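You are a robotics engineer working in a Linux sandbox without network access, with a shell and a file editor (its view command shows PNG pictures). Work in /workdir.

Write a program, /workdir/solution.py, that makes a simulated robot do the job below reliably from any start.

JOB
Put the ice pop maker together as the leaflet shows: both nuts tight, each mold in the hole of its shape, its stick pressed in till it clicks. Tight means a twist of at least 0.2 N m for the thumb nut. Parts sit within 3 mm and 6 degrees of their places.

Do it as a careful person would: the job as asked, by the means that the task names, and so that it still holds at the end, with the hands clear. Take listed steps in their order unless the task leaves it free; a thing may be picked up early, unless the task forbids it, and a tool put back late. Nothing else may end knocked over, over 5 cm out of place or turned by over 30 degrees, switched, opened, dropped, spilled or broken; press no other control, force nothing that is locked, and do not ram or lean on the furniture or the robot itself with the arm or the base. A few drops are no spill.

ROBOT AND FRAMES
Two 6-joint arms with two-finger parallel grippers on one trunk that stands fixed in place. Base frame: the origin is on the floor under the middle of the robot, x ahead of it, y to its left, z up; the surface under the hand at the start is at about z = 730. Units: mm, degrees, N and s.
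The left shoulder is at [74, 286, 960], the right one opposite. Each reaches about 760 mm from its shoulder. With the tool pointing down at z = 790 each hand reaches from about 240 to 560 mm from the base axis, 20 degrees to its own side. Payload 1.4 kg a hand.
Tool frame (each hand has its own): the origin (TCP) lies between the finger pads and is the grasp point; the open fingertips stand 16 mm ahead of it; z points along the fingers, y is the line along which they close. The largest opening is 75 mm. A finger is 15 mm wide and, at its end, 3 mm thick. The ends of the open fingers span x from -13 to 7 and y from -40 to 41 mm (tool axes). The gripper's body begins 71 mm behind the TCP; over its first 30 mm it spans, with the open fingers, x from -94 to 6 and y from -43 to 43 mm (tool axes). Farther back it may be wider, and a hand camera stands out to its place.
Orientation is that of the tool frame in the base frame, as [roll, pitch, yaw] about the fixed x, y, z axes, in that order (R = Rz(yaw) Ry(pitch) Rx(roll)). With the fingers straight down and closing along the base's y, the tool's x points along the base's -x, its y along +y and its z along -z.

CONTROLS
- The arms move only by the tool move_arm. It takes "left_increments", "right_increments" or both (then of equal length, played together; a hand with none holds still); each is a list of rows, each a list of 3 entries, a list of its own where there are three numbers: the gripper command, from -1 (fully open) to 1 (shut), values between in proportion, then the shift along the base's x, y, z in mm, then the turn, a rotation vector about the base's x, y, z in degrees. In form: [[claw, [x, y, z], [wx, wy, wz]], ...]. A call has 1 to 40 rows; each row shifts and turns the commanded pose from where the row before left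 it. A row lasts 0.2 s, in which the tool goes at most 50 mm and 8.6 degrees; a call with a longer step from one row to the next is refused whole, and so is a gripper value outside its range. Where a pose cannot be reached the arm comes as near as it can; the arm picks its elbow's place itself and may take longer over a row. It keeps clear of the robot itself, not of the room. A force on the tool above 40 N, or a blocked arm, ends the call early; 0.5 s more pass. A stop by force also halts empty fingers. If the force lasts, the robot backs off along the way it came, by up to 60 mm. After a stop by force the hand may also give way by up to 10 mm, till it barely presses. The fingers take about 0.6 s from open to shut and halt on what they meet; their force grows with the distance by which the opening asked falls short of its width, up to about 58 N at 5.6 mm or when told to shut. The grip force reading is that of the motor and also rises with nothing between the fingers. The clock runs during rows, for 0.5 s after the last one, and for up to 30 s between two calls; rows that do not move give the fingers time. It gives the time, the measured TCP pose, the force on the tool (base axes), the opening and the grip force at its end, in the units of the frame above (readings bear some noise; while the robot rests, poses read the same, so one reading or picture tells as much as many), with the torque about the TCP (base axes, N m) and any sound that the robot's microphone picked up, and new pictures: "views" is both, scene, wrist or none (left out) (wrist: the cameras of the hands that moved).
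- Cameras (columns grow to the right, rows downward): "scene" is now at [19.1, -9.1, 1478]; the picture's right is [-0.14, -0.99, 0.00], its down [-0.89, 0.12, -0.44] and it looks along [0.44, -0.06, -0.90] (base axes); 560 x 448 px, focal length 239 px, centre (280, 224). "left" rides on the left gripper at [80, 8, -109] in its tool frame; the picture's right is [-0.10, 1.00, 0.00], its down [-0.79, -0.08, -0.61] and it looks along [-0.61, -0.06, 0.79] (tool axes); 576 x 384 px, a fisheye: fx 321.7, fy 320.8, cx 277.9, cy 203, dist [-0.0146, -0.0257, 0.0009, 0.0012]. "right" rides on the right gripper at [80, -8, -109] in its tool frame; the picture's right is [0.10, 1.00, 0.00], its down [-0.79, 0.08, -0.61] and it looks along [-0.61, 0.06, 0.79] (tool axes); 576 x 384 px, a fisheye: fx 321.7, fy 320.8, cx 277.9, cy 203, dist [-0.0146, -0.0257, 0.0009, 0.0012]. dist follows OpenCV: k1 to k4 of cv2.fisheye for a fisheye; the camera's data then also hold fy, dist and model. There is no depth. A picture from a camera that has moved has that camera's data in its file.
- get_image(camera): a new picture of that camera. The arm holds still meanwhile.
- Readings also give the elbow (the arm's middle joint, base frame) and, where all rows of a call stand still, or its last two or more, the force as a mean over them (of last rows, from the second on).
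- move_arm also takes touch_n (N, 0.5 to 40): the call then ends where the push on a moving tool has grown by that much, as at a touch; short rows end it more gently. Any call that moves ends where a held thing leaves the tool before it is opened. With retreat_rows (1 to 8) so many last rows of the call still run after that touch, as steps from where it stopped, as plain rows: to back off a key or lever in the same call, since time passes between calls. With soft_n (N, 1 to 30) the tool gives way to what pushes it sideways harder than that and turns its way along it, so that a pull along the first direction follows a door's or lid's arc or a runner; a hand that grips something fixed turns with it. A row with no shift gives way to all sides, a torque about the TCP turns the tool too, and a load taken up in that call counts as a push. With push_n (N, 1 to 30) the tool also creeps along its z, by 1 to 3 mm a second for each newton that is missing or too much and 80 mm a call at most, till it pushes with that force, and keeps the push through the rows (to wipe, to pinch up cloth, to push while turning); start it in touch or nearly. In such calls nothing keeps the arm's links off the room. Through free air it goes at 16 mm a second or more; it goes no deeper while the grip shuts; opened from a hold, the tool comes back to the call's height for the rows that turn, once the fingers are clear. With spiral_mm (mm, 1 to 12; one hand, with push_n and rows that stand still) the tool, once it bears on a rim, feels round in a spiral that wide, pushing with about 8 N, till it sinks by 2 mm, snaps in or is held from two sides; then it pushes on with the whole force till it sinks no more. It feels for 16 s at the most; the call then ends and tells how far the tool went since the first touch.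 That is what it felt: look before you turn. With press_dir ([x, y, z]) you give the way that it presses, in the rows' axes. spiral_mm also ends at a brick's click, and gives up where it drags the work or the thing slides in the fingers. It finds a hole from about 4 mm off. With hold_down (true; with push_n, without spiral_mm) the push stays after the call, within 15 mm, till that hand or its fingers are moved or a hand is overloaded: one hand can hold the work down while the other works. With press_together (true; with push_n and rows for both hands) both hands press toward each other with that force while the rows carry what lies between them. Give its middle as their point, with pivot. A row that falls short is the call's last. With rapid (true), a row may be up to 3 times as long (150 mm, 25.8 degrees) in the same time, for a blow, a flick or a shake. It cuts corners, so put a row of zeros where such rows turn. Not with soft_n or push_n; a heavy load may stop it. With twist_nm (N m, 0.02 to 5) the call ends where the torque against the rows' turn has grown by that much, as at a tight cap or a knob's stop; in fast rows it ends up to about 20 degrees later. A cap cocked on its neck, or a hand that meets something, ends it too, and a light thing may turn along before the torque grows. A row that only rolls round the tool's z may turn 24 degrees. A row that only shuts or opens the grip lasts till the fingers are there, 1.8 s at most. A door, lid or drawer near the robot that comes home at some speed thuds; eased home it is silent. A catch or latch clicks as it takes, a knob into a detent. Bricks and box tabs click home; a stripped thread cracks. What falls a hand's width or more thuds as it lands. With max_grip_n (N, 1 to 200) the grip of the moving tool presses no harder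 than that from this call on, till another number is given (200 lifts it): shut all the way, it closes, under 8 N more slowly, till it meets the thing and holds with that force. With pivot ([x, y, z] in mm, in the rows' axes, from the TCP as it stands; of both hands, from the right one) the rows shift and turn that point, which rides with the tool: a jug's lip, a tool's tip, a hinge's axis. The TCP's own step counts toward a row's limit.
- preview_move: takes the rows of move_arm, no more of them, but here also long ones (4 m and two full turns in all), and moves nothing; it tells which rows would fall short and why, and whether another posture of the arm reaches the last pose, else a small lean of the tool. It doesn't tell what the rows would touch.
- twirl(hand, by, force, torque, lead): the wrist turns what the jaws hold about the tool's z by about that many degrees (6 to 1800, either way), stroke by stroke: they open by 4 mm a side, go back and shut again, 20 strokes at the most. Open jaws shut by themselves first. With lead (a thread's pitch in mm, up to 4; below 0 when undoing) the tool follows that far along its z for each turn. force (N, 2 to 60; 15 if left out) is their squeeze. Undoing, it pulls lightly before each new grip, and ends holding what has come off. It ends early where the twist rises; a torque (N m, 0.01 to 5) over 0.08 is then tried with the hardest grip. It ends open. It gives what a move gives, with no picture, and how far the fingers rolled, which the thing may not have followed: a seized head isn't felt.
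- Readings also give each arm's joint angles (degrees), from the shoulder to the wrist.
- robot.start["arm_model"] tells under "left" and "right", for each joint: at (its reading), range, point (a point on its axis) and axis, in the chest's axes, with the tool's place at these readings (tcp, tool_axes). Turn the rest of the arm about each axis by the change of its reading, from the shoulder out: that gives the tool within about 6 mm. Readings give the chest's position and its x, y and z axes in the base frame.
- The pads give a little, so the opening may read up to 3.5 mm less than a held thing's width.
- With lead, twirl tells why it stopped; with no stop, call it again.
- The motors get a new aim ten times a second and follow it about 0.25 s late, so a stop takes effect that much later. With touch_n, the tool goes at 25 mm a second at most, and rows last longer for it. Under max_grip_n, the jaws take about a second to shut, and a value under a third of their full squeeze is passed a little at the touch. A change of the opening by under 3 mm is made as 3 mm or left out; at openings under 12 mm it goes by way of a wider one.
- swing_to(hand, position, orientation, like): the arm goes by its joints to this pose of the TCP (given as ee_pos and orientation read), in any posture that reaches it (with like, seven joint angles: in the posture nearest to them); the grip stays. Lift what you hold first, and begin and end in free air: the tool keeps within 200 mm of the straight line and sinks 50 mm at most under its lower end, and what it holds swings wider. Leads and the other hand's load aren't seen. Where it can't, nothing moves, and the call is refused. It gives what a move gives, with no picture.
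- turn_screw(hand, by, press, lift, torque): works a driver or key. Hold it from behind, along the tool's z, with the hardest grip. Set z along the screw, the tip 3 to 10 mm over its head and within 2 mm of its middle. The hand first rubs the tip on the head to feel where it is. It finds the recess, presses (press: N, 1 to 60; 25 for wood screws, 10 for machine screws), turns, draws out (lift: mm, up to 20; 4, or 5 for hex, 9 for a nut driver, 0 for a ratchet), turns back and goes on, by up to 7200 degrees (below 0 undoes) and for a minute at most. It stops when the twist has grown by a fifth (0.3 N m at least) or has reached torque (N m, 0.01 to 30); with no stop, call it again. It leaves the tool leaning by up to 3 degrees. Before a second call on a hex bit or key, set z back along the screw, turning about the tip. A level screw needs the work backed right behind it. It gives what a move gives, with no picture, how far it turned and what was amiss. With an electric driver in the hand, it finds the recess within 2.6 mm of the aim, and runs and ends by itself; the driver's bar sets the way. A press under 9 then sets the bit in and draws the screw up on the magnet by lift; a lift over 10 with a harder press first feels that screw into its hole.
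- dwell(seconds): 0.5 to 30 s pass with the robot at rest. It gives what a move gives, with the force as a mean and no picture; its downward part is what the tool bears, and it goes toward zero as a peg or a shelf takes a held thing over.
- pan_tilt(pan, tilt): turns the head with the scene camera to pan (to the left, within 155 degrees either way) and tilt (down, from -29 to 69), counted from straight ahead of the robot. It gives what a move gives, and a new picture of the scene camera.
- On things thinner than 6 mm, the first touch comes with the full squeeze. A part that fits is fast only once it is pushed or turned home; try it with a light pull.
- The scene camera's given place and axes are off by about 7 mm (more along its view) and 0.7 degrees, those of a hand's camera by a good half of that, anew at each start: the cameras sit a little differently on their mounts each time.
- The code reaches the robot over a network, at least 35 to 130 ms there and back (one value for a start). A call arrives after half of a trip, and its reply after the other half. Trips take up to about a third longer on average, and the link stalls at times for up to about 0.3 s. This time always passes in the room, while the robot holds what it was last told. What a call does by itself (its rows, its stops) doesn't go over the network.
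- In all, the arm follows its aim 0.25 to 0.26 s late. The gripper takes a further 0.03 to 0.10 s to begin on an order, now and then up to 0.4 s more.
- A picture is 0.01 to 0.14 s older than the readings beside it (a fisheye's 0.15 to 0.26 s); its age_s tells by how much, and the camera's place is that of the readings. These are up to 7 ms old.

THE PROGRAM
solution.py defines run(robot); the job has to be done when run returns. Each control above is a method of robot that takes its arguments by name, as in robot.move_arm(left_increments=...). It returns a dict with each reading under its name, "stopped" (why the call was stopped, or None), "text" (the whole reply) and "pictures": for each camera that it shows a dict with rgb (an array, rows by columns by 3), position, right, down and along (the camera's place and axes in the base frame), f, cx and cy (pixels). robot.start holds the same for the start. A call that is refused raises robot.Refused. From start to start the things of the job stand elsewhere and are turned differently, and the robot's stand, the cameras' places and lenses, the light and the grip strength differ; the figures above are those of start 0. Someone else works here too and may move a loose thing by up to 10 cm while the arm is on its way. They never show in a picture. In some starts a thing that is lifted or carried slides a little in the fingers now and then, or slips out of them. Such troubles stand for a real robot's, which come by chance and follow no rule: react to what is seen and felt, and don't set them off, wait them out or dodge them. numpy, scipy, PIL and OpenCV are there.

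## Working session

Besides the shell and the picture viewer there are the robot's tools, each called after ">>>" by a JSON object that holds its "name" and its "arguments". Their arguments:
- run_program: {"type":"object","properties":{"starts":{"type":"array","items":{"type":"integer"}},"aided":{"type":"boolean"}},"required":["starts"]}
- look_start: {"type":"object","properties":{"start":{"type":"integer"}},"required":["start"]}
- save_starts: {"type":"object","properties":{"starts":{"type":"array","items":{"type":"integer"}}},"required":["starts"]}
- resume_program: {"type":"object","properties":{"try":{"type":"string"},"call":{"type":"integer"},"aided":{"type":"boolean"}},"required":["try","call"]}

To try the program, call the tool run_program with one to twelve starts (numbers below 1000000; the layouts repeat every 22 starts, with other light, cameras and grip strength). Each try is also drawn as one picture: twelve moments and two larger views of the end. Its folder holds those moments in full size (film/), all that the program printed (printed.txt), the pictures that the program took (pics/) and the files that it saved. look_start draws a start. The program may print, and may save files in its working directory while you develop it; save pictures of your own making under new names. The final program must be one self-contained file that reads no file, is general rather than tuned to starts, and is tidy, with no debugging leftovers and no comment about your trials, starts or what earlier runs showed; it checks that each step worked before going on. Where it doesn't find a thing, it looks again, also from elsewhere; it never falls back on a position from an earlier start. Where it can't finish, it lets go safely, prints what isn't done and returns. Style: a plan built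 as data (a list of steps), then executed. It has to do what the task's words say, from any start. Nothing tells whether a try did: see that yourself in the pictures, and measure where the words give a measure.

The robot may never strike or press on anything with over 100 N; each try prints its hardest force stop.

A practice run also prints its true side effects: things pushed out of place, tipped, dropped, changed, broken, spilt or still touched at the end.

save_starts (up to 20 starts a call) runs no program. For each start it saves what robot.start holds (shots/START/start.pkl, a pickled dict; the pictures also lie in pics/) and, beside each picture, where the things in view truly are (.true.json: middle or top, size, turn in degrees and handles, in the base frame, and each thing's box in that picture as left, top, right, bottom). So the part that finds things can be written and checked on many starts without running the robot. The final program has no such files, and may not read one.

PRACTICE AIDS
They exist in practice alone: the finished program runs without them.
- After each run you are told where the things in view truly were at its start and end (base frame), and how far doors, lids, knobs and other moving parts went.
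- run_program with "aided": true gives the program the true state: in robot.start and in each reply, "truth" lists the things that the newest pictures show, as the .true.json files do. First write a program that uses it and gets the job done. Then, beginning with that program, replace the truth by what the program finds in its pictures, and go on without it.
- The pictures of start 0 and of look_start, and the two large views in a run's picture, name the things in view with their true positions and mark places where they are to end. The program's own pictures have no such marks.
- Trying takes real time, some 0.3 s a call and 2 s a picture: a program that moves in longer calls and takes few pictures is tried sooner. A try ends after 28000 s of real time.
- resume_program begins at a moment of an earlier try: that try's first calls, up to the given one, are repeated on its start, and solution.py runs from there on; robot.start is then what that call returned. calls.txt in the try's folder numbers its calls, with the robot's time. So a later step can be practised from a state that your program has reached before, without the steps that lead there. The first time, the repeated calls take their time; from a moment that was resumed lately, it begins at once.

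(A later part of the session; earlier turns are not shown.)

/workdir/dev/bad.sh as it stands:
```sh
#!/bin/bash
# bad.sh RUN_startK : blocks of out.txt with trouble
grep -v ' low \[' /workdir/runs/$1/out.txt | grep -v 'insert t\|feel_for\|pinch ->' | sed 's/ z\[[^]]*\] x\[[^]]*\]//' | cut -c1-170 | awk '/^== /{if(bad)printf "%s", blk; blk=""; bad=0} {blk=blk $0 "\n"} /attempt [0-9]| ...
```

```bash
cd /workdir; cat src/m_fitting.py src/k_seats.py src/i_grasps.py
```

```text
# ------------------------------------------------------------------ fitting the parts

SEATED, SETTLING = np.array([0.6, 0.6, 0.4, 0.6, 0.6, 1.5]), np.array([1.5, 1.5, 2.5, 1.5, 1.5, 1.5])
NUT_OPENING, TIGHT = 40.0, 0.33


class Fitter(Handler):
    """Puts parts into their seats, screws them on and presses them home."""

    def feel_for(self, body, height):
        """Circles ever wider with a held thing that bears on a rim, until its middle sinks below a height."""
        hand = body.arm.hand
        aim, circle = self.aims[hand], rot(Z, range(0, 360, 30)) @ X
        for radius in (4, 5.5, 7, 8.5, 10):
            self.steer(hand, [shifted(aim, radius * way) for way in circle], 8, 8, 0)
            if body.centre[2] < height:
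                break
        self.steer(hand, [aim], 8, 8)

    def insert(self, body, seat, T):
        """Lowers a held part into its seat, past each rim on the way, and keeps hold of it."""
        hand, body.goal = body.arm.hand, seat.parent.T @ T

        def over(height):
            return shifted(seat.parent.T @ T, height * Z)

        def level(height):
            return apply(over(height), body.shape.centre)[2]

        self.travel(hand, over(seat.gates[0][0] + 14) @ invert(body.grip))
        for gate, play in seat.gates:
            past, deep = gate - min(gate / 2, 7), gate - min(gate + 1, 12)
            for attempt in range(6):
                if attempt or body.centre[2] > level(gate + 20):
                    self.line_up(body, over(gate + 9), 2)
                self.check_hold(body, wary=attempt in (2, 4))
                astray = CHANCE.normal(size=3) * (1, 1, 0) * 0.4 * attempt
                self.line_up(body, shifted(over(gate + 3), astray), play, seat.gates[0][0] - gate)
                ease = self.strain(hand) + 4
                self.sink(body, shifted(over(deep), astray), ease)
                if body.centre[2] > level(past):
                    self.feel_for(body, level(gate - 3))
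                    self.sink(body, shifted(body.T, (level(deep) - body.centre[2]) * Z), ease)
                if body.centre[2] < level(past):
                    break
                self.world.jolt(body.arm)
                self.world.loosen([seat.parent], SEATED)
                self.world.loosen([body], 2 * SLIP, body.arm.T[:3, :3], apply(body.arm.T, PAD))
                self.lower(hand, -10)
            else:
                raise Failure(f"the {body.kind} does not go in")
        if seat.force:
            self.line_up(body, over(WAIST + 4), 2)
            return self.wedge(body, seat, over)
        if gate > 25:
            self.line_up(body, over(6), 2, tries=1)
        self.sink(body, shifted(body.T, (level(-4) - body.centre[2]) * Z), ease)
        if body.centre[2] > level(4) and family(body.kind) != "stick":
            self.feel_for(body, level(3))

    def inward(self, stick):
        """The way to push on a stick: down, and a little toward the plate's middle lest the assembly tip."""
        plate = self.world.one("plate")
        return unit(-0.18 * plate.T[:3, 1] * np.sign(apply(invert(plate.T), stick.centre)[1]) - Z)

    def drive(self, body, hand, way, depth, forces):
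        """Pushes the tool down by a depth, harder while it is held up, unless a thing clicks; gives the last force."""
        arm, start, touch = self.arms[hand], self.aims[hand], self.arms[hand].reading[:3, 3]
        gone, stage = 0.0, 0
        for _ in range(50):
            force = forces[stage]
            aim = links(hand, straining(hand, shifted(start, -(gone + 4) * Z), force * way))[0]
            through, way_gone = self.steer(hand, [aim], 7, 2, 2), touch - arm.reading[:3, 3]
            stage = max(stage + int(way_gone[2] < gone + 2.5) - int(way_gone[2] > gone + 6), 0)
            gone = way_gone[2]
            if body.clicked or not through or gone > depth or stage == len(forces) or norm(way_gone[:2]) > 12:
                break
        self.steer(hand, [shifted(start, -gone * Z)], 20, 5)
        self.world.jolt(arm)
        self.world.shake()
        return force

    def wedge(self, stick, seat, over):
        """Pushes a held stick into a mold that grips its blade, with a look before and another on the way."""
        hand = stick.arm.hand
        for goal in (11, -8):
            self.look(hand)
            height = misfit(stick, seat)[1]
            if not stick.clicked:
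                self.line_up(stick, over(min(height, WAIST)), 1.0, CAP, 3)
                self.drive(stick, hand, self.inward(stick), height - goal, np.arange(0, seat.force + 1, 2))

    def set_in(self, body, seat, T):
        """Puts a held part into its seat, lets go of it and makes sure that it sits there."""
        world, hand = self.world, body.arm.hand
        self.insert(body, seat, T)
        self.lower(hand, 0)
        self.let_go(hand)
        world.loosen([body], SETTLING)
        world.shake(0.5)
        self.look(hand)
        margin = 2 if seat.parent.kind == "rack" else 1
        if not sits(body, seat, margin):
            world.loosen([body], 2 * SETTLING)
            self.scan(hand, apply(body.T, body.shape.skin(120)[0]), 2, near=170, flattest=75)
        self.expect_no_surprise()
        if not sits(body, seat, margin):
            raise Failure(f"the {body.kind} does not sit in its place")
        if family(body.kind) != "stick":
            T = seat.parent.T @ T
            world.tie(body, T, seat.parent, SEATED, T[:3, :3], T[:3, 3])

    def lay_aside(self, body):
        """Frees the hand that holds a thing; a stick goes into the rack if it can."""
        for seat in rack_seats(self.world) if family(body.kind) == "stick" and not body.doubted else ():
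            leg = Planner(self.world, body).leg(seat)
            if leg and leg.to == "seat":
                return self.set_in(body, seat, leg.T)
        return super().lay_aside(body)

    def twist_nut(self, hand, stand, degrees, press=0.0, **options):
        """Turns the tool clockwise about a stud, pressing down by so much for all but the last of the way."""
        T, turns = self.arms[hand].T, np.linspace(0, degrees, 1 + math.ceil(degrees / 8))[1:]
        about = stand.T @ turned(np.zeros(3), -turns) @ invert(stand.T)
        sunk = press * (turns < degrees - 20)
        return self.follow(hand, shifted(about @ T, -sunk[:, None] * Z), 8.5, **options)

    def start_nut(self, nut, seat):
        """Sets a held nut on its stud and gives it the first turn."""
        hand, stand = nut.arm.hand, seat.parent
        poses = sweep(self.world, hand, stand)
        self.insert(nut, seat, turned(NUT_STARTS * Z, azimuth((invert(stand.T) @ poses[1] @ nut.grip)[:3, 0])))
        self.twist_nut(hand, stand, 4 * len(poses) - 12, twist_nm=0.2)
        self.lower(hand, 0)
        self.world.jolt(nut.arm)
        self.world.pass_to(nut, None)
        self.world.put(nut, stand.T @ pose(at=NUT_STARTS * Z), SEATED)

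    def regrip_nut(self, hand, poses, index, force):
        """Opens the fingers round a nut, rolls them to one of the poses of the sweep and shuts them again."""
        arm = self.arms[hand]
        self.open_to(hand, NUT_OPENING)
        now = (poses[:, :3, 0] @ arm.T[:3, 0]).argmax()
        way = np.linspace(now, index, 1 + math.ceil(abs(now - index) / 4)).round().astype(int)
        self.follow(hand, poses[way], 20, rapid=True)
        self.settle(hand, poses[index], 1.5, 1.5, 2)
        self.open_to(hand, 0, max_grip_n=force)
        if not 21 < arm.opening < 30:
            raise Failure("the nut is not between the fingers")

    def tighten(self, hand, stand, poses):
        """Turns a nut on in small steps with a hard grip; tells whether the twist has risen far enough."""
        self.regrip_nut(hand, poses, max(len(poses) // 2 - 10, 0), 200)
        torques = [0.0]
        while len(torques) < 24 and min(torques[-2:]) < TIGHT and torques[-1] < TIGHT + 0.09:
            self.twist_nut(hand, stand, 3)
            torques.append(self.reply[hand + "_torque"][2])
        self.relax(hand)
        return np.sort(torques)[-3:].mean() > TIGHT - 0.05

    def screw_down(self, nut, seat, hand):
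        """Turns a nut that sits on its stud, stroke by stroke, until it is tight."""
        world, arm, stand = self.world, self.arms[hand], seat.parent
        poses = sweep(world, hand, stand)
        if norm(arm.T[:3, 3] - poses[0, :3, 3]) > 10:
            self.reach(nut, hand, invert(nut.T) @ poses[0], NUT_OPENING)
        for _ in range(10 + 900 // len(poses)):
            self.regrip_nut(hand, poses, 0, 15)
            if self.twist_nut(hand, stand, 4 * len(poses) - 8, 3, twist_nm=0.15):
                continue
            self.open_to(hand, NUT_OPENING)
            world.shake()
            world.put(nut, stand.T @ pose(at=(NUT_ENDS + 1.5) * Z), np.array([1, 1, 2.5, 1, 1, 1]))
            self.look(hand)
            poses = sweep(world, hand, stand)
            if apply(invert(stand.T), nut.T[:3, 3])[2] < NUT_ENDS + 3 and self.tighten(hand, stand, poses):
                self.let_go(hand)
                world.shake(2)
                self.look(hand)
                return
        raise Failure("the nut does not come tight")

    def pressing(self, body, sites, force):
        """The best hand, pose in a thing's frame and opening with which the fingertips bear on one of some sites."""
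        options, tips = [], block((-4.5, 5.8), (0,), FINGERTIP[2:])
        for (point, axis, opening, cost), side, lean in itertools.product(sites, (1, -1), range(-40, 41, 5)):
            along_fingers = rot(axis, lean) @ -Z
            R = np.c_[np.cross(side * axis, along_fingers), side * axis, along_fingers]
            lowest = min(tips @ R.T, key=lambda tip: tip[2]) if lean else R @ FINGERTIP
            options.append((pose(R, point - lowest), opening, cost + (lean / 40) ** 2))
        every = Grasps(*map(np.array, zip(*options)))
        poses, best = body.T @ every.poses, (np.inf,)
        for hand in HANDS:
            space = Space(self.world, hand, [body], alone=True)
            costs = hardship(space, [backed(poses, distance) for distance in (0, 25, STAND_OFF)], every.widths)
            costs += every.costs + yielding(hand, poses, force) + self.whim * CHANCE.random(len(costs))
            if costs.min() < best[0]:
                best = costs.min(), hand, every.poses[costs.argmin()], every.widths[costs.argmin()]
        if len(best) == 1:
            raise Failure(f"no hand can press on the {body.kind}")
        return best[1:]

    def press(self, body, sites, way, height, forces):
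        """Pushes with the fingertips on a thing that has so far still to go; gives the last force."""
        hand, local, opening = self.pressing(body, sites, forces[-1] * way)
        world, arm = self.world, self.arms[hand]
        self.reach(body, hand, shifted(local, 4 * Z), opening)
        self.lower(hand, 4)
        force = self.drive(body, hand, way, height + 14, forces)
        body.T = shifted(body.T, -np.clip((body.T @ local - arm.T)[2, 3], 0, height) * Z)
        self.slide(hand, backed(arm.T, STAND_OFF), pace=8)
        world.shake(1.5)
        world.loosen([body], np.array([0.5, 0.5, 2, 1, 1, 1]))
        self.look(hand)
        return force

    def press_home(self, stick, seat):
        """Pushes on a stick's cap at both sides of the handle until it clicks."""
        sites, height = [((CAP + 4) * Z, X, 27, 0), ((CAP + 4) * Z, Y, 17, 1)], max(misfit(stick, seat)[1], 0)
        forces = (6, 12, 17, 21, 25, 29, 33, 37) if height < 8 else (*range(0, 20, 2), 22, 26, 30, 34)
        force = self.press(stick, sites, self.inward(stick), height, forces)
        if not stick.clicked and (misfit(stick, seat)[1] > 0.8 or force < 29):
            raise Failure(f"the {stick.kind} does not click")

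    def straighten(self):
        """Presses the plate level again, if the stands have rocked in their sockets and stuck there."""
        base, plate = self.world.one("base"), built_in(self.world, "plate", "top")
        for ends in ((1, -1), (1,), (-1,), ()):
            rise = plate.T[:3, 1] @ base.T[:3, 2]
            if abs(rise) < 2.2 * RAD:
                return
            sites = [(np.array([end * 112, 25 * np.sign(rise), PLATE_TOP]), axis, 3, 0)
                     for end in ends for axis in rot(Z, range(0, 180, 30)) @ X]
            if sites:
                self.press(plate, sites, -Z, 0, (8, 16, 22))
        raise Failure("the plate does not lie level")
# ------------------------------------------------------------------ where the parts belong

NUT_STARTS, NUT_ENDS, NUT_PINCH = STUD_TOP - 6.5, STAND_TOP + PLATE_TOP, 90.0
WAIST = 42.0  # A flat mold grips the blade of a stick that has less than so far still to go.
TOWARD = {"left": Y, "right": -Y, "far": X, "near": -X}


def turned(at, turns):
    return pose(rot(Z, turns), at)


def farthest(body, points, where):
    """Of some points in a thing's frame, the one that lies most to a side of the table."""
    return max(points, key=lambda point: apply(body.T, point) @ TOWARD[where])


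def built_in(world, kind, where):
    for body in world.all(kind):
        if body.home == where:
            return body
    raise Failure(f"the {where} {kind} is not in its place")


def sweep(world, hand, stand):
    """The tool's poses, 4 degrees apart, through which a hand can turn a nut clockwise on a stand."""
    poses = stand.T @ turned((0, 0, NUT_PINCH), -np.arange(0, 720, 4)) @ pose(DOWN, -DOWN @ PAD)
    space = Space(world, hand, alone=True)
    free = (space.arm.solve(poses)[1] > 6) & (space.arm.solve(shifted(poses, 30 * Z))[1] > 2)
    free &= space.room(poses, 40.0) > 3
    runs = [list(run) for is_free, run in itertools.groupby(range(len(poses)), free.__getitem__) if is_free]
    return poses[max(runs, key=len, default=[])]


def seat_of(world, kind, where):
    form, base = kind.split()[0], world.one("base")
    if kind == "stand":
        at = farthest(base, [(end * STUD_X, 0, SOCKET_FLOOR) for end in (1, -1)], where)
        return Seat(base, turned(at, (0, 180)), [(SOCKET_TOP - SOCKET_FLOOR, 0.7)], 50)
    if kind == "plate":
        return Seat(base, turned((0, 0, SOCKET_FLOOR + STAND_TOP), (0, 180)), [(STUD_TOP - STAND_TOP, 0.7)], 50)
    if kind == "nut":
        stand = built_in(world, "stand", where)
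        spans = {hand: len(sweep(world, hand, stand)) for hand in HANDS}
        hands = [hand for hand in HANDS if spans[hand] >= np.clip(max(spans.values()), 15, 35)]
        return Seat(stand, turned(NUT_STARTS * Z, range(0, 360, 30)), [(STUD_TOP - NUT_STARTS, 0.7)], 6, hands)
    plate = built_in(world, "plate", "top")
    if family(kind) == "mold":
        at = farthest(plate, [at for hole, at in HOLES if hole == form], where) + (PLATE_TOP - COLLAR) * Z
        turns = range(0, 360, {"round": 30, "square": 90, "flat": 180}[form])
        return Seat(plate, turned(at, turns), [(COLLAR, 1.5), (14, 1.0)], 62)
    mold = built_in(world, form + " mold", where)
    lengthwise = azimuth(mold.T[:3, :3].T @ plate.T[:3, 0])
    turn_by = lengthwise if form == "round" else 90 * round(lengthwise / 90)
    poses = turned((MOLD_TOP - CAP) * Z, (turn_by, turn_by + 180))
    if form == "flat":
        return Seat(mold, poses, [(CAP, 1.5)], 50, force=26)
    return Seat(mold, poses, [(CAP, 1.5), (CAP - PLUG + 1, 0.9)], 80)


def rack_seats(world):
    """The holes of the rack in which no stick stands, the nearest first."""
    rack = world.one("rack")
    caps = [apply(stick.T, PLUG * Z) for stick in world.all("stick")]
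    return [Seat(rack, turned(at - PLUG * Z, range(0, 360, 30)), [(PLUG, 1.0)], 95)
            for at in RACK_HOLES if all(norm(cap - apply(rack.T, at)) > 25 for cap in caps)]


def misfit(body, seat):
    """How far a part's middle lies beside and over its place in a seat, and how much it leans there."""
    T = invert(seat.parent.T) @ body.T
    off = apply(T, body.shape.centre) - apply(seat.poses[0], body.shape.centre)
    return norm(off[:2]), off[2], angle(T[:3, 2], Z)


def sits(body, seat, margin=1.0):
    beside, over, lean = misfit(body, seat)
    lowest = NUT_ENDS - NUT_STARTS if body.kind == "nut" else 0
    highest = WAIST if seat.force else 2 if family(body.kind) == "stick" else 0
    return beside < 6 * margin and lowest - 3 * margin < over < highest + 2.5 * margin and lean < 6 * margin
# ------------------------------------------------------------------ grasps, and the choice among them

AJAR, STAND_OFF = 9.0, 55.0
BRUSHING = -1.2  # The least room with which things get past each other, for the arms are soft.
STIFFNESS = np.array([1.4, 1.4, 1.4, 0.175, 0.175, 0.175])  # Of the joints, in N m a degree.


def grasp_sites(kind):
    """Where a thing can be pinched: the point, the line of closing, the width there, and a cost."""
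    form = kind.split()[0]
    around = [rot(Z, a) @ X for a in range(0, 180, 30)]
    if form in FORMS:
        length, width = FORMS[form][1:3]
        sides = [(axis, length) for axis in around] if form == "round" else [(X, length), (Y, width)]
    if kind == "base":
        return [((end * STUD_X, y, 32), X, 21, abs(y) / 40) for end in (1, -1) for y in (-20, 0, 20)]
    if kind == "rack":
        return [((x + along, -80, 17.5), Y, 22.5, abs(along) / 40) for x in (0, 95) for along in (-20, 0, 20)]
    if kind == "stand":
        return [((0, y, z), X, 12, abs(y) / 30 + (56 - z) / 60) for y in (-17, 0, 17) for z in (56, 36, 12)] + [
            ((0, 0, z), Y, 56, 0.8 + (58 - z) / 60) for z in (58, 35, 12)]
    if kind == "plate":
        return [((0, 0, z), axis, width, cost + (z - 14) / 4) for z in (14, 16)
                for axis, width, cost in ((Y, 12, 0), (X, 48, 1))]
    if kind == "nut":
        return [((0, 0, z), axis, 25, cost) for z, cost in ((11, 0), (14, 0.6), (7, 1.2)) for axis in around] + [
            ((0, 0, NUT_TOP / 2), Z, NUT_TOP, 1.5)]
    if family(kind) == "mold":
        lip = 88.5 if form == "round" else 87.5  # Fingertips that graze a round collar squeeze the mold out.
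        return [((0, 0, z), axis, size - 9.2 * max(1 - z / COLLAR, 0), cost) for axis, size in sides
                for z, cost in ((lip, 0), (lip + 1.5, 0.4), (55, 0.6), (25, 0.8))]
    return ([((0, 0, z), Y, 11, cost) for z, cost in ((82, 0), (91, 0.2), (100, 0.6))] + [((0, 0, 98), X, 21, 1.2)]
            + [((0, 0, z), axis, width, cost + (40 - z) / 40) for z in (2, 10, 24, 40)
               for axis, width, cost in ((Y, 3, 0.4), (X, 10, 0.6))]
            + [((0, 0, CAP + 2), axis, size + 4, 1.0) for axis, size in sides[::3 if form == "round" else 1]])


def backed(poses, distance):
    """Tool poses drawn back along the fingers."""
    return poses @ pose(at=-distance * Z)


class Grasps:
    """Poses of the tool in a thing's frame, with the width between the fingers and a cost for each."""

    def __init__(self, poses, widths, costs):
        self.poses, self.widths, self.costs = poses, np.asarray(widths, float), np.asarray(costs, float)

    def __getitem__(self, which):
        return Grasps(self.poses[which], self.widths[which], self.costs[which])


@functools.lru_cache(maxsize=None)
def grasps_of(kind):
    poses, widths, costs = [], [], []
    for point, axis, width, cost in grasp_sites(kind):
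        for side, lean in itertools.product((1, -1), range(0, 360, 15)):
            along = rot(axis, lean) @ (X if axis[2] else -Z)
            R = np.c_[np.cross(side * axis, along), side * axis, along]
            poses.append(pose(R, point - R @ PAD))
            widths.append(width)
            costs.append(cost)
    every, thing = Grasps(np.array(poses), widths, costs), [(SHAPES[kind], np.eye(4))]
    every = every[hand_room(every.poses, every.widths + 4, thing) > 0.9]
    for distance in (8, 18, 30, 45):
        every = every[hand_room(backed(every.poses, distance), every.widths + AJAR + 5, thing) > 1.5]
    for astray in (2.5, 4.5):
        rooms = [hand_room(every.poses @ pose(at=astray * way), every.widths + 4, thing)
                 for way in rot(Y, (-90, -45, 0, 45, 90)) @ Z]
        every.costs += 0.6 * (np.min(rooms, 0) < 0.5)
    return every


def sharing(kind, T, width):
    """The room that each grasp of a thing has beside a hand that holds it with its tool at T."""
    every = grasps_of(kind)
    holder = [(shape, T @ local) for shape, local, _ in hand_pieces(width + AJAR)]
    room = hand_room(every.poses, every.widths + AJAR, holder)
    for distance in (20, STAND_OFF):
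        i = np.flatnonzero(room > 2)
        if len(i):
            leaving = [(shape, backed(T, distance) @ local) for shape, local, _ in hand_pieces(width + AJAR)]
            room[i] = np.min([room[i], hand_room(backed(every.poses[i], distance), every.widths[i] + AJAR, holder),
                              hand_room(every.poses[i], every.widths[i], leaving)], 0)
    return room


def hardship(space, stages, openings):
    """The cost of each of some ways of the tool, given as its poses at each stage; infinite if it is barred."""
    slack = np.min([space.arm.solve(poses)[1] for poses in stages], 0)
    room = np.where(slack > 4, ROOMY, BRUSHING)
    for poses in stages:
        i = np.flatnonzero(room > BRUSHING)
        if len(i):
            room[i] = np.minimum(room[i], space.room(poses[i], openings[i]))
    costs = 2 * ramp(slack, 18, 4) ** 2 + 0.3 * ramp(slack, 45, 10) + 4 * ramp(room, 6, 1) ** 2
    return np.where(room > BRUSHING, costs + 6 * ramp(room, 1, BRUSHING), np.inf)


def straining(hand, aims, force):
    """The joint angles to aim at for the fingertips, blocked at some poses, to push with a force."""
    q = joints(hand, aims)[0]
    T, points, axes = links(hand, q)
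    return q + np.cross(axes, apply(T, FINGERTIP)[..., None, :] - points) @ force / 1000 / STIFFNESS


def yielding(hand, poses, force):
    """The cost of pushing with a force at each of some poses, by how far the joints give; infinite if too far."""
    strained = straining(hand, poses, force)
    return np.where(joints(hand, links(hand, strained)[0])[1] > 3, norm(strained - joints(hand, poses)[0]) / 15, np.inf)


def best_of(costs, poses, count):
    """The cheapest few of some grasps that are not much alike."""
    costs, chosen = costs.copy(), []
    while len(chosen) < count and np.isfinite(costs.min()):
        chosen.append(costs.argmin())
        costs[norm((poses - poses[chosen[-1]])[:, :3].reshape(-1, 12) / np.tile((1, 1, 1, 50), 3)) < 0.6] += 0.7
        costs[chosen[-1]] = np.inf
    return chosen
```

```bash
cd /workdir; cat src/j_planner.py
```

```text
# ------------------------------------------------------------------ planning a part's way

# A hand's hold on a part: the tool's pose in the part's frame, the width between the fingers, its cost, the
# shifts by which the part leaves its place, and the tool's pose and opening before the fingers shut, if askew.
Hold = collections.namedtuple("Hold", "hand T width cost exit askew", defaults=[None, None])
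# Where a part goes with a hold: to its "seat", onto a "shelf" to be taken anew, "over" to the other hand,
# or along the table by a "nudge".
Leg = collections.namedtuple("Leg", "cost hold to T next", defaults=[None])
# A part's seat: the thing that has it, the part's poses there, the heights over them at which the part has to
# get past a rim (each with its play), the tool's greatest angle from the upright, the hands that may do it,
# and the force that it takes.
Seat = collections.namedtuple("Seat", "parent poses gates lean hands force", defaults=[HANDS, 0])
REGRASP, HARD, DEAR = 3.0, 8.0, 12.0  # Costs.
PUSHING = 6.0  # The opening with which the fingertips push.
ASKEW = np.array([2, 4, 2, 22, 8, 22, 8.0])
RESTS = {"stick": (104, 116), "mold": (0, 83, 180), "stand": (0, 90), "nut": (0, 90, 180), "plate": (0,)}


def along(shifts, step):
    """Shifts at most a step apart along a way from zero through the given shifts."""
    corners = np.vstack([np.zeros(3), shifts])
    return np.vstack([np.linspace(a, b, 1 + max(1, math.ceil(norm(b - a) / step)))[1:]
                      for a, b in zip(corners, corners[1:])])


@contextlib.contextmanager
def imagined(bodies, by):
    """Has some things lie shifted for a while."""
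    poses = [body.T for body in bodies]
    for body in bodies:
        body.T = shifted(body.T, by)
    try:
        yield
    finally:
        for body, T in zip(bodies, poses):
            body.T = T


def cheapest(*legs):
    return min(filter(None, legs), key=lambda leg: leg.cost, default=None)


class Planner:
    """Finds the holds by which a part gets from where it is to a seat; whim varies the choice."""

    def __init__(self, world, body, whim=0.0, without=()):
        every = grasps_of(body.kind)
        self.every = Grasps(every.poses, every.widths, every.costs + whim * CHANCE.random(len(every.costs)))
        self.world, self.body, self.whim, self.sharing = world, body, whim, {}
        self.spaces = {hand: Space(world, hand, [body, *without], alone=True) for hand in HANDS}

    def free(self, poses):
        return self.spaces["left"].piece_room(self.body.shape, poses)

    def exits(self):
        """Ways by which the part gets clear of what is around it, with their costs; straight up comes first."""
        T, nut = self.body.T, self.body.kind == "nut"
        heights, up = np.arange(5, 125, 5.0), T[:3, 2] if 0.85 < T[2, 2] < 0.97 and not nut else Z
        room = self.free(shifted(T, heights[:, None] * up))
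        socketed = T[:3, 2] @ up > 0.97 and room[0] < (BRUSHING if nut else 2.5)
        if socketed or room.min() > BRUSHING:
            clear = np.flatnonzero((np.minimum.accumulate(room[::-1])[::-1] >= min(room.max(), 12) - 2) & (heights > 20))
            yield (0 if socketed else 2 * ramp(room[1:].min(), 7, 0)), [heights[clear[0] if len(clear) else -1] * up]
        if not socketed:
            yield from self.detours()

    def detours(self):
        """The shortest free ways, on a lattice of shifts, by which the part gets out to various sides and up."""
        across, lifts = np.arange(-154, 155, 7.0), np.array([-7, -3, 1, 5, 8, 11, 14, 18, 24, 31, 38, 45, 52, 59.0])
        shifts, arm = block(across, across, lifts), self.body.arm
        room, start = self.free(shifted(self.body.T, shifts)), norm(shifts).argmin()
        if arm:
            i = np.flatnonzero(room > min(BRUSHING, room[start]) - 1)
            room[i] = np.minimum(room[i], self.spaces[arm.hand].room(shifted(arm.T, shifts[i])))
        pairs = cKDTree(block(*map(range, map(len, (across, across, lifts))))).query_pairs(1.8, output_type="ndarray")
        pairs = pairs[room[pairs].min(1) > min(BRUSHING, room[start] - 0.3)]
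        toil = 1 + 2.5 * ramp(room, 5, -1) + 2.5 * ramp(room, 12, 2) * (room < shifts[:, 2] - 2) + 25 * ramp(room, 0.5, -2)
        lengths = norm(shifts[pairs[:, 0]] - shifts[pairs[:, 1]]) * toil[pairs].mean(1)
        graph = coo_matrix((lengths / 150, pairs.T), (len(shifts),) * 2)
        costs, before = dijkstra(graph, False, start, return_predecessors=True)
        costs[(shifts[:, 2] < lifts[-1]) | (room < 6)] = np.inf
        while costs.min() < 10:
            way = [costs.argmin()]
            while way[-1] != start:
                way.append(before[way[-1]])
            yield costs.min(), list(shifts[way[::-1]])
            costs[norm(shifts - shifts[way[0]]) < 20 + 0.3 * norm(shifts[way[0], :2])] = np.inf

    def takings(self, hand, grasps, openings, exits):
        """The cost of taking the part with each of some grasps, and the way out that goes with it."""
        space, poses = self.spaces[hand], self.body.T @ grasps.poses
        reaching = hardship(space, [backed(poses, distance) for distance in (0, 15, 32, STAND_OFF)], openings)
        i, costs = np.flatnonzero(np.isfinite(reaching)), np.full((len(exits), len(poses)), np.inf)
        for k, (cost, way) in enumerate(exits if len(i) else ()):
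            leaving = hardship(space, [shifted(poses[i], by) for by in along(way, 22)], grasps.widths[i])
            costs[k, i] = cost + np.maximum(reaching[i], leaving) + grasps.costs[i] + 0.4 * (1 + poses[i, 2, 2])
        return costs.min(0), [exits[k][1] for k in costs.argmin(0)]

    def askew(self, index, changes):
        """Grasps that are shifted and turned about the pads, and opened wider, by shares of ASKEW."""
        every, changes = self.every[index], changes * ASKEW
        R = Rotation.from_rotvec(changes[:, 3:6], degrees=True).as_matrix()
        poses = every.poses @ pose(R, PAD + changes[:, :3] - R @ PAD)
        openings = np.minimum(every.widths + 13 + changes[:, 6], FULL_OPEN)
        return Grasps(poses, every.widths, every.costs + 1 + norm(changes[:, 3:6:2]) / 15), openings

    def squeezes(self, hand, exits):
        """Holds for a cramped place: the fingers come in askew, and turn the part as they shut."""
        space, body = self.spaces[hand], self.body
        itself = [(body.shape, np.eye(4))]
        index = np.repeat(np.flatnonzero(space.arm.solve(body.T @ self.every.poses)[1] > -12), 12)
        changes = CHANCE.uniform(-1, 1, (len(index), 7))
        for kept, scale in ((120, 0.5), (60, 0.4), (40, 0.3), (30, 0.25), (20, 0.2), (20, 0.12), (12, 0.08), (12, 0)):
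            if not len(index):
                return []
            grasps, openings = self.askew(index, changes)
            room = np.minimum(space.arm.solve(body.T @ grasps.poses)[1] - 3, 5)
            for distance in (0, 18, STAND_OFF):
                i = np.flatnonzero(room > -12)
                if len(i):
                    poses = backed(grasps.poses[i], distance)
                    room[i] = np.min([room[i], hand_room(poses, openings[i], itself) - 1,
                                      space.room(body.T @ poses, openings[i])], 0)
            best = np.argsort(grasps.costs / 2 - room)
            best = best[np.sort(np.unique(index[best], return_index=True)[1])][:kept]
            best = np.repeat(best[room[best] > (-12 if scale else BRUSHING)], 16 if scale else 1)
            steps = CHANCE.normal(size=(len(best), 7)) * scale * (np.arange(len(best)) % 16 > 0)[:, None]
            index, changes = index[best], np.clip(changes[best] + steps, -1, 1)
        if not len(index):
            return []
        grasps, openings = self.askew(index, changes)
        costs, ways = self.takings(hand, grasps, openings, exits)
        square = self.every[index]
        return [Hold(hand, square.poses[i], square.widths[i], costs[i], ways[i], (grasps.poses[i], openings[i]))
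                for i in best_of(costs, grasps.poses, 6)]

    def seatings(self, hand, grasps, seat):
        """The cost of seating the part with each of some grasps, and the best of the seat's poses for each."""
        poses = (seat.parent.T @ seat.poses)[:, None] @ grasps.poses
        lean = np.arccos((-poses[..., 2, 2]).clip(-1, 1)) / RAD
        costs, which = np.full(lean.shape, np.inf), np.nonzero((lean < seat.lean) & (hand in seat.hands))
        if len(which[0]):
            poses = poses[which]
            stages = [poses, backed(poses, 20), backed(poses, 45)]
            stages += [shifted(poses, by) for by in along([(seat.gates[0][0] + 15) * Z], 30)]
            openings = grasps.widths[which[1]] + AJAR
            costs[which] = hardship(self.spaces[hand], stages, openings) + (lean[which] / 45) ** 2
            costs[which] += yielding(hand, poses, -seat.force * Z) if seat.force else 0
        return costs.min(0) + grasps.costs, seat.poses[costs.argmin(0)]

    def holds(self, hand, costs, count, exits=None):
        every = self.every
        return [Hold(hand, every.poses[i], every.widths[i], costs[i], exits and exits[i])
                for i in best_of(costs, every.poses, count)]

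    def first_holds(self, exits, seat=None):
        """The best holds for taking the part, and the best of those that suit the seat as well."""
        holds, every = [], self.every
        if not exits:
            return holds
        for hand in HANDS:
            costs, ways = self.takings(hand, every, every.widths + AJAR, exits)
            holds += self.holds(hand, costs, 10, ways)
            i = np.flatnonzero(np.isfinite(costs))
            if seat and len(i):
                both = costs[i] + self.seatings(hand, every[i], seat)[0]
                holds += [Hold(hand, every.poses[k], every.widths[k], costs[k], ways[k])
                          for k in i[best_of(both, every.poses[i], 1)]]
        if min([hold.cost for hold in holds] + [9]) > exits[0][0] + 2.5:
            holds += [hold for hand in HANDS for hold in self.squeezes(hand, exits)]
        return holds

    def crowding(self, hold):
        """The cost of each grasp while another hand has this hold."""
        key = hold.T.tobytes()
        if key not in self.sharing:
            room = sharing(self.body.kind, hold.T, hold.width)
            self.sharing[key] = np.where(room > 3, 3 * ramp(room, 16, 3) ** 2, np.inf)
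        return self.sharing[key]

    def meeting(self, giver, taker):
        """A pose of the part in the air at which two hands can both hold it."""
        R, near = Rotation.random(5000, CHANCE).as_matrix(), max(self.world.table[0, 0] + 60, 310)
        spots = CHANCE.uniform((near, -130, 880), (max(near + 90, 470), 130, 1060), (len(R), 3))
        poses = pose(R, spots - R @ self.body.shape.centre)
        slack = np.min([self.world.arms[hold.hand].solve(backed(poses @ hold.T, distance))[1]
                        for hold in (giver, taker) for distance in (0, STAND_OFF)], 0)
        order = np.argsort(poses[:, 2, 3] / 100 + 3 * ramp(slack, 30, 8) + 99 * (slack < 8))[:60]
        poses = poses[order[slack[order] > 8]]
        for hold, distance in itertools.product((giver, taker), (0, STAND_OFF)):
            if len(poses):
                load = (self.body.shape, invert(hold.T)) if distance == 0 else None
                poses = poses[self.spaces[hold.hand].room(backed(poses @ hold.T, distance), hold.width + 20, load) > 20]
        for T in poses[:12]:
            arms = [self.world.arms[hold.hand] for hold in (giver, taker)]
            space = Space(self.world, taker.hand, self.world.bodies, alone=True)
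            space.add_arm(arms[0], T @ giver.T, giver.width + AJAR)
            ends = np.array([backed(T @ taker.T, distance) for distance in (0, STAND_OFF)])
            balls = [arm.balls(arm.solve(T @ hold.T)[0]) for arm, hold in zip(arms, (giver, taker))]
            if space.room(ends, taker.width + AJAR).min() > 2 and cdist(*balls).min() > 2 * ARM_BALL + 25:
                return T
        return None

    @functools.lru_cache(maxsize=4)
    def shelves(self, leans):
        """Poses at which the part can rest free on the table, a board or the rack; without leans, as it is held."""
        world, shape = self.world, self.body.shape
        rack, board, plate = (world.one(kind) for kind in ("rack", "board", "plate"))
        areas = [(rack.T, (-150, 150), (200, 500), 0), (board.T, (-120, -115), (120, 115), BOARD_TOP),
                 (rack.T, (-120, -110), (120, 110), BOARD_TOP)]
        if shape.radius < 20:
            areas += [(rack.T, (-95, -5), (95, 110), RACK_TOP)]
            areas += [(plate.T, (x - 15, -4), (x + 15, 4), PLATE_TOP) for x in (-70, 70) if plate]
        spots = np.vstack([apply(T, CHANCE.uniform((*low, z), (*high, z), (300, 3))) for T, low, high, z in areas])
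        spots = spots[(cdist(spots, apply(rack.T, RACK_HOLES)).min(1) > 16) & (spots[:, 0] > world.table[0, 0] + 40)]
        R = self.body.T[:3, :3]
        if leans:
            R = rot(Y, CHANCE.choice(leans, len(spots))) @ rot(Z, 90 * CHANCE.integers(4, size=len(spots)))
        R = rot(Z, CHANCE.uniform(0, 360, len(spots))) @ R
        poses = pose(R, spots - (R @ shape.centre) * (1, 1, 0) - (R[:, 2] @ shape.corners.T).min(1)[:, None] * Z)
        poses = poses[self.free(shifted(poses, 15 * Z)) > 13.5]
        return poses[(self.free(shifted(poses, 30 * Z)) > 25) & (self.free(shifted(poses, 90 * Z)) > 25)]

    def shelf(self, *holds, leans=(0,)):
        """A pose at which the part can be put down with one hold and taken up with the next."""
        poses, costs = self.shelves(leans), 0
        for hold in holds:
            if len(poses):
                tools = poses @ hold.T
                stages = [tools, backed(tools, 25), backed(tools, STAND_OFF), shifted(tools, 40 * Z)]
                own = hardship(self.spaces[hold.hand], stages, np.full(len(poses), hold.width + 20))
                poses, costs = poses[np.isfinite(own)], (costs + own)[np.isfinite(own)]
        return poses[costs.argmin()] if len(poses) else None

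    def resting_place(self, hold):
        """A pose at which the part can be put down with a hold: upright if it may be, else as it may lie."""
        rests = RESTS[family(self.body.kind)]
        places = (self.shelf(hold, leans=leans) for leans in (rests[:1], rests, ()))
        return next((T for T in places if T is not None), None)

    def chains(self, firsts, seat):
        """Orders of holds that may lead to the seat: cost, holds, and how each passes to the next."""
        every, stands = self.every, family(self.body.kind) in ("mold", "nut")
        floor = Shape("wood", [slab(900, 900, -50, 0)], step=900)
        seating = {hand: self.seatings(hand, every, seat)[0] for hand in HANDS}
        lasts = [hold for hand in HANDS for hold in self.holds(hand, seating[hand], 8)]
        for first in firsts:
            taker = OTHER[first.hand]
            for last in self.holds(taker, seating[taker] + self.crowding(first), 4):
                yield first.cost + REGRASP + last.cost, (first, last), "over"
            upright = stands and hand_room(first.T[None], first.width + AJAR, [(floor, np.eye(4))])[0] > 1.5
            for last in lasts:
                if upright:
                    yield first.cost + REGRASP - 0.5 + last.cost, (first, last), "shelf"
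                if last.hand == first.hand:
                    for middle in self.holds(taker, every.costs + self.crowding(first) + self.crowding(last), 2):
                        yield first.cost + 2 * REGRASP + middle.cost + last.cost, (first, middle, last), "over"

    def held(self):
        arm = self.body.arm
        return Hold(arm.hand, invert(self.body.grip), arm.opening, 0.0, None)

    def way_out(self):
        """The best shifts by which the part, as it is held, gets clear of what is around it; None if there are none."""
        hold, least, best = self.held(), np.inf, None
        for cost, way in itertools.islice(self.exits(), 10):
            poses = shifted(self.body.T @ hold.T, along(way, 15))
            cost += hardship(self.spaces[hold.hand], poses[:, None], np.array([hold.width]))[0]
            if cost < least:
                least, best = cost, way
            if least < 1:
                break
        return best

    def leg(self, seat):
        """The next leg of the part's way to the seat, from where it lies or with the hold that it is in."""
        if self.body.arm:
            return self.best_leg([self.held()], seat)
        exits = self.exits()
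        tried = list(itertools.islice(exits, 1))
        leg = self.best_leg(self.first_holds(tried, seat), seat)
        if not leg or leg.hold.cost > 7:
            firsts = self.first_holds(tried + list(itertools.islice(exits, 10)), seat)
            leg = cheapest(leg, self.best_leg(firsts, seat)) or self.aside(firsts)
        if not leg or leg.hold.cost > 9:
            leg = cheapest(leg, self.nudge())
        return leg

    def least_cost(self):
        """What it costs to take the part at all."""
        exits, costs = self.exits(), [np.inf]
        for count in (1, 10):
            if min(costs) > 6:
                costs += [hold.cost for hold in self.first_holds(list(itertools.islice(exits, count)))]
        return min(costs)

    def aside(self, firsts):
        """A leg that only takes the part out of a cramped place, to where it lies more in the open."""
        for hold in sorted(firsts, key=lambda hold: hold.cost)[:3]:
            T = self.resting_place(hold)
            if T is not None:
                return Leg(hold.cost + DEAR, hold, "shelf", T)
        return None

    def prospect(self, by):
        """What it would cost to take the part straight up, if it lay shifted by so much."""
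        with imagined([self.body], by):
            costs = [self.takings(hand, self.every, self.every.widths + AJAR, [(0, [45 * Z])])[0].min() for hand in HANDS]
            return min(*costs, DEAR) + 6 * ramp(self.free(shifted(self.body.T, along([90 * Z], 15))).min(), 3, -3)

    def pushes(self, by, count=4000):
        """For each hand that can, the best pose from which its fingertips push the part along by so much."""
        body, way = self.body, unit(by)
        points, normals, _ = body.shape.skin(400)
        points, middle = apply(body.T, points), apply(body.T, points.mean(0))
        aside = abs((points - middle) @ np.cross(Z, way))
        rear = np.flatnonzero((normals @ body.T[:3, :3].T @ way < -0.6) & (points[:, 2] < middle[2] + 4) & (aside < 15))
        if len(rear):
            i, R = CHANCE.choice(rear, count), Rotation.random(count, CHANCE).as_matrix()
            R = np.where(R[:, 2:, 2:] > 0, R * (-1, 1, -1), R)
            poses = pose(R, points[i] - CHANCE.uniform(7, 13, (count, 1)) * way - R @ FINGERTIP)
            for hand, space in self.spaces.items():
                k = np.flatnonzero(np.minimum(space.arm.solve(poses)[1], space.arm.solve(shifted(poses, by))[1]) > 4)
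                for stage in (poses, backed(poses, 15), backed(poses, 35)):
                    k = k[hand_room(stage[k], PUSHING, [(body.shape, body.T)]) > 2.5] if len(k) else k
                if len(k):
                    stages = [poses[k], *(shifted(poses[k], step) for step in along([by + 5 * way], 20))]
                    stages += [backed(end, distance) for end in (stages[0], stages[-1]) for distance in (20, STAND_OFF)]
                    costs = hardship(space, stages, np.full(len(k), PUSHING)) + aside[i[k]] / 5
                    if np.isfinite(costs.min()):
                        yield Hold(hand, invert(body.T) @ poses[k[costs.argmin()]], PUSHING, costs.min(), [by + 5 * way])

    def nudge(self):
        """A leg that pushes a part, which no hand can take, along the table to a better place."""
        goals, edge = [], self.world.table[0, 0] + 10 + self.body.shape.radius
        least = min(BRUSHING, self.free(shifted(self.body.T, 2 * Z)[None])[0] - 0.3)
        for way, length in itertools.product(rot(Z, range(0, 360, 15)) @ X, (25, 50, 80)):
            steps = along([length * way], 8)
            safe = way[0] > -0.01 or self.body.centre[0] + length * way[0] > edge
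            if safe and self.free(shifted(self.body.T, steps + 2 * Z)).min() > least:
                goals.append((self.prospect(length * way) + length / 60 + self.whim * CHANCE.random(), length * way))
        legs = (Leg(DEAR - 2 + cost + hold.cost, hold, "nudge", None)
                for cost, by in sorted(goals, key=lambda goal: goal[0]) for hold in self.pushes(by))
        return cheapest(*itertools.islice(legs, 6))

    def best_leg(self, firsts, seat):
        cost, leg = np.inf, None
        for hand in seat.hands:
            own = [hold for hold in firsts if hold.hand == hand]
            if own:
                grasps = Grasps(np.array([hold.T for hold in own]), *zip(*(hold[2:4] for hold in own)))
                costs, poses = self.seatings(hand, grasps, seat)
                if costs.min() < cost:
                    cost = costs.min()
                    leg = Leg(cost, own[costs.argmin()], "seat", poses[costs.argmin()])
        if not firsts or cost < min(hold.cost for hold in firsts) + REGRASP:
            return leg
        for total, holds, how in sorted(self.chains(firsts, seat), key=lambda chain: chain[0])[:40]:
            if total > cost:
                break
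            stations = [(self.meeting if how == "over" else self.shelf)(*pair) for pair in zip(holds, holds[1:])]
            if all(T is not None for T in stations):
                return Leg(total, holds[0], how, stations[0], holds[1])
        return leg
```

```bash
cd /workdir; ls -la --time-style=full-iso runs/037_start*/out.txt runs/037_start*/w/job0.pkl runs/035_start*/out.txt; for s in 41 69 67; do grep "^==" runs/037_start$s/out.txt | tail -1; done; nproc; uptime; dev/bad.sh 037_start41 | cut -c1-220 | head -70
```

```text
-rw-r--r-- 1 agent agent   10283 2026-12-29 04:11:00.387023130 +0000 runs/035_start31/out.txt
-rw-r--r-- 1 agent agent   12823 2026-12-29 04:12:49.344962646 +0000 runs/035_start34/out.txt
-rw-r--r-- 1 agent agent   10511 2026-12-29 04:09:41.479767943 +0000 runs/035_start35/out.txt
-rw-r--r-- 1 agent agent   10110 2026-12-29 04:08:41.110687006 +0000 runs/035_start43/out.txt
-rw-r--r-- 1 agent agent   17607 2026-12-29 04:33:29.602741409 +0000 runs/035_start45/out.txt
-rw-r--r-- 1 agent agent   12511 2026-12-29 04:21:14.366714537 +0000 runs/035_start47/out.txt
-rw-r--r-- 1 agent agent   12072 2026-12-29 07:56:42.251521011 +0000 runs/037_start41/out.txt
-rw-r--r-- 1 agent agent 2146296 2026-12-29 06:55:32.042177401 +0000 runs/037_start41/w/job0.pkl
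-rw-r--r-- 1 agent agent    9961 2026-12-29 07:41:32.259561877 +0000 runs/037_start67/out.txt
-rw-r--r-- 1 agent agent 2146294 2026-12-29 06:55:31.506708800 +0000 runs/037_start67/w/job0.pkl
-rw-r--r-- 1 agent agent   11923 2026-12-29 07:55:23.790694205 +0000 runs/037_start69/out.txt
-rw-r--r-- 1 agent agent 2146287 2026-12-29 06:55:29.751685938 +0000 runs/037_start69/w/job0.pkl
== [1048] t=2109.9 cpu=338 end
== [1188] t=2202.0 cpu=275 end
== [875] t=1621.1 cpu=133 end
2
 07:58:33 up  1:12,  0 users,  load average: 0.20, 0.12, 0.15
== [647] t=1328.9 cpu=182 plug far square stick #0
  [647] pinch square stick at [ 564. -298.  800.] right w21 z98 t31 c1.3 exit [ 0.  0. 70.]
  [662] take -> sup 0.79/108 off plan [ 4.8 -0.3  0.8 -0.   0.7  0.1]
  [691] insert -> [ 3.4 -0.5  0.7]
  [695] set_in -> [1.8 0.6 0.9] sup 0.89/69
  [695] pressing -> right t16 w27.0
plug far square stick, attempt 1: the square stick has moved
== [697] t=1418.7 cpu=211 plug far square stick #1
  [697] pressing -> left t27 w27.0
plug far square stick, attempt 2: the square stick has moved
```

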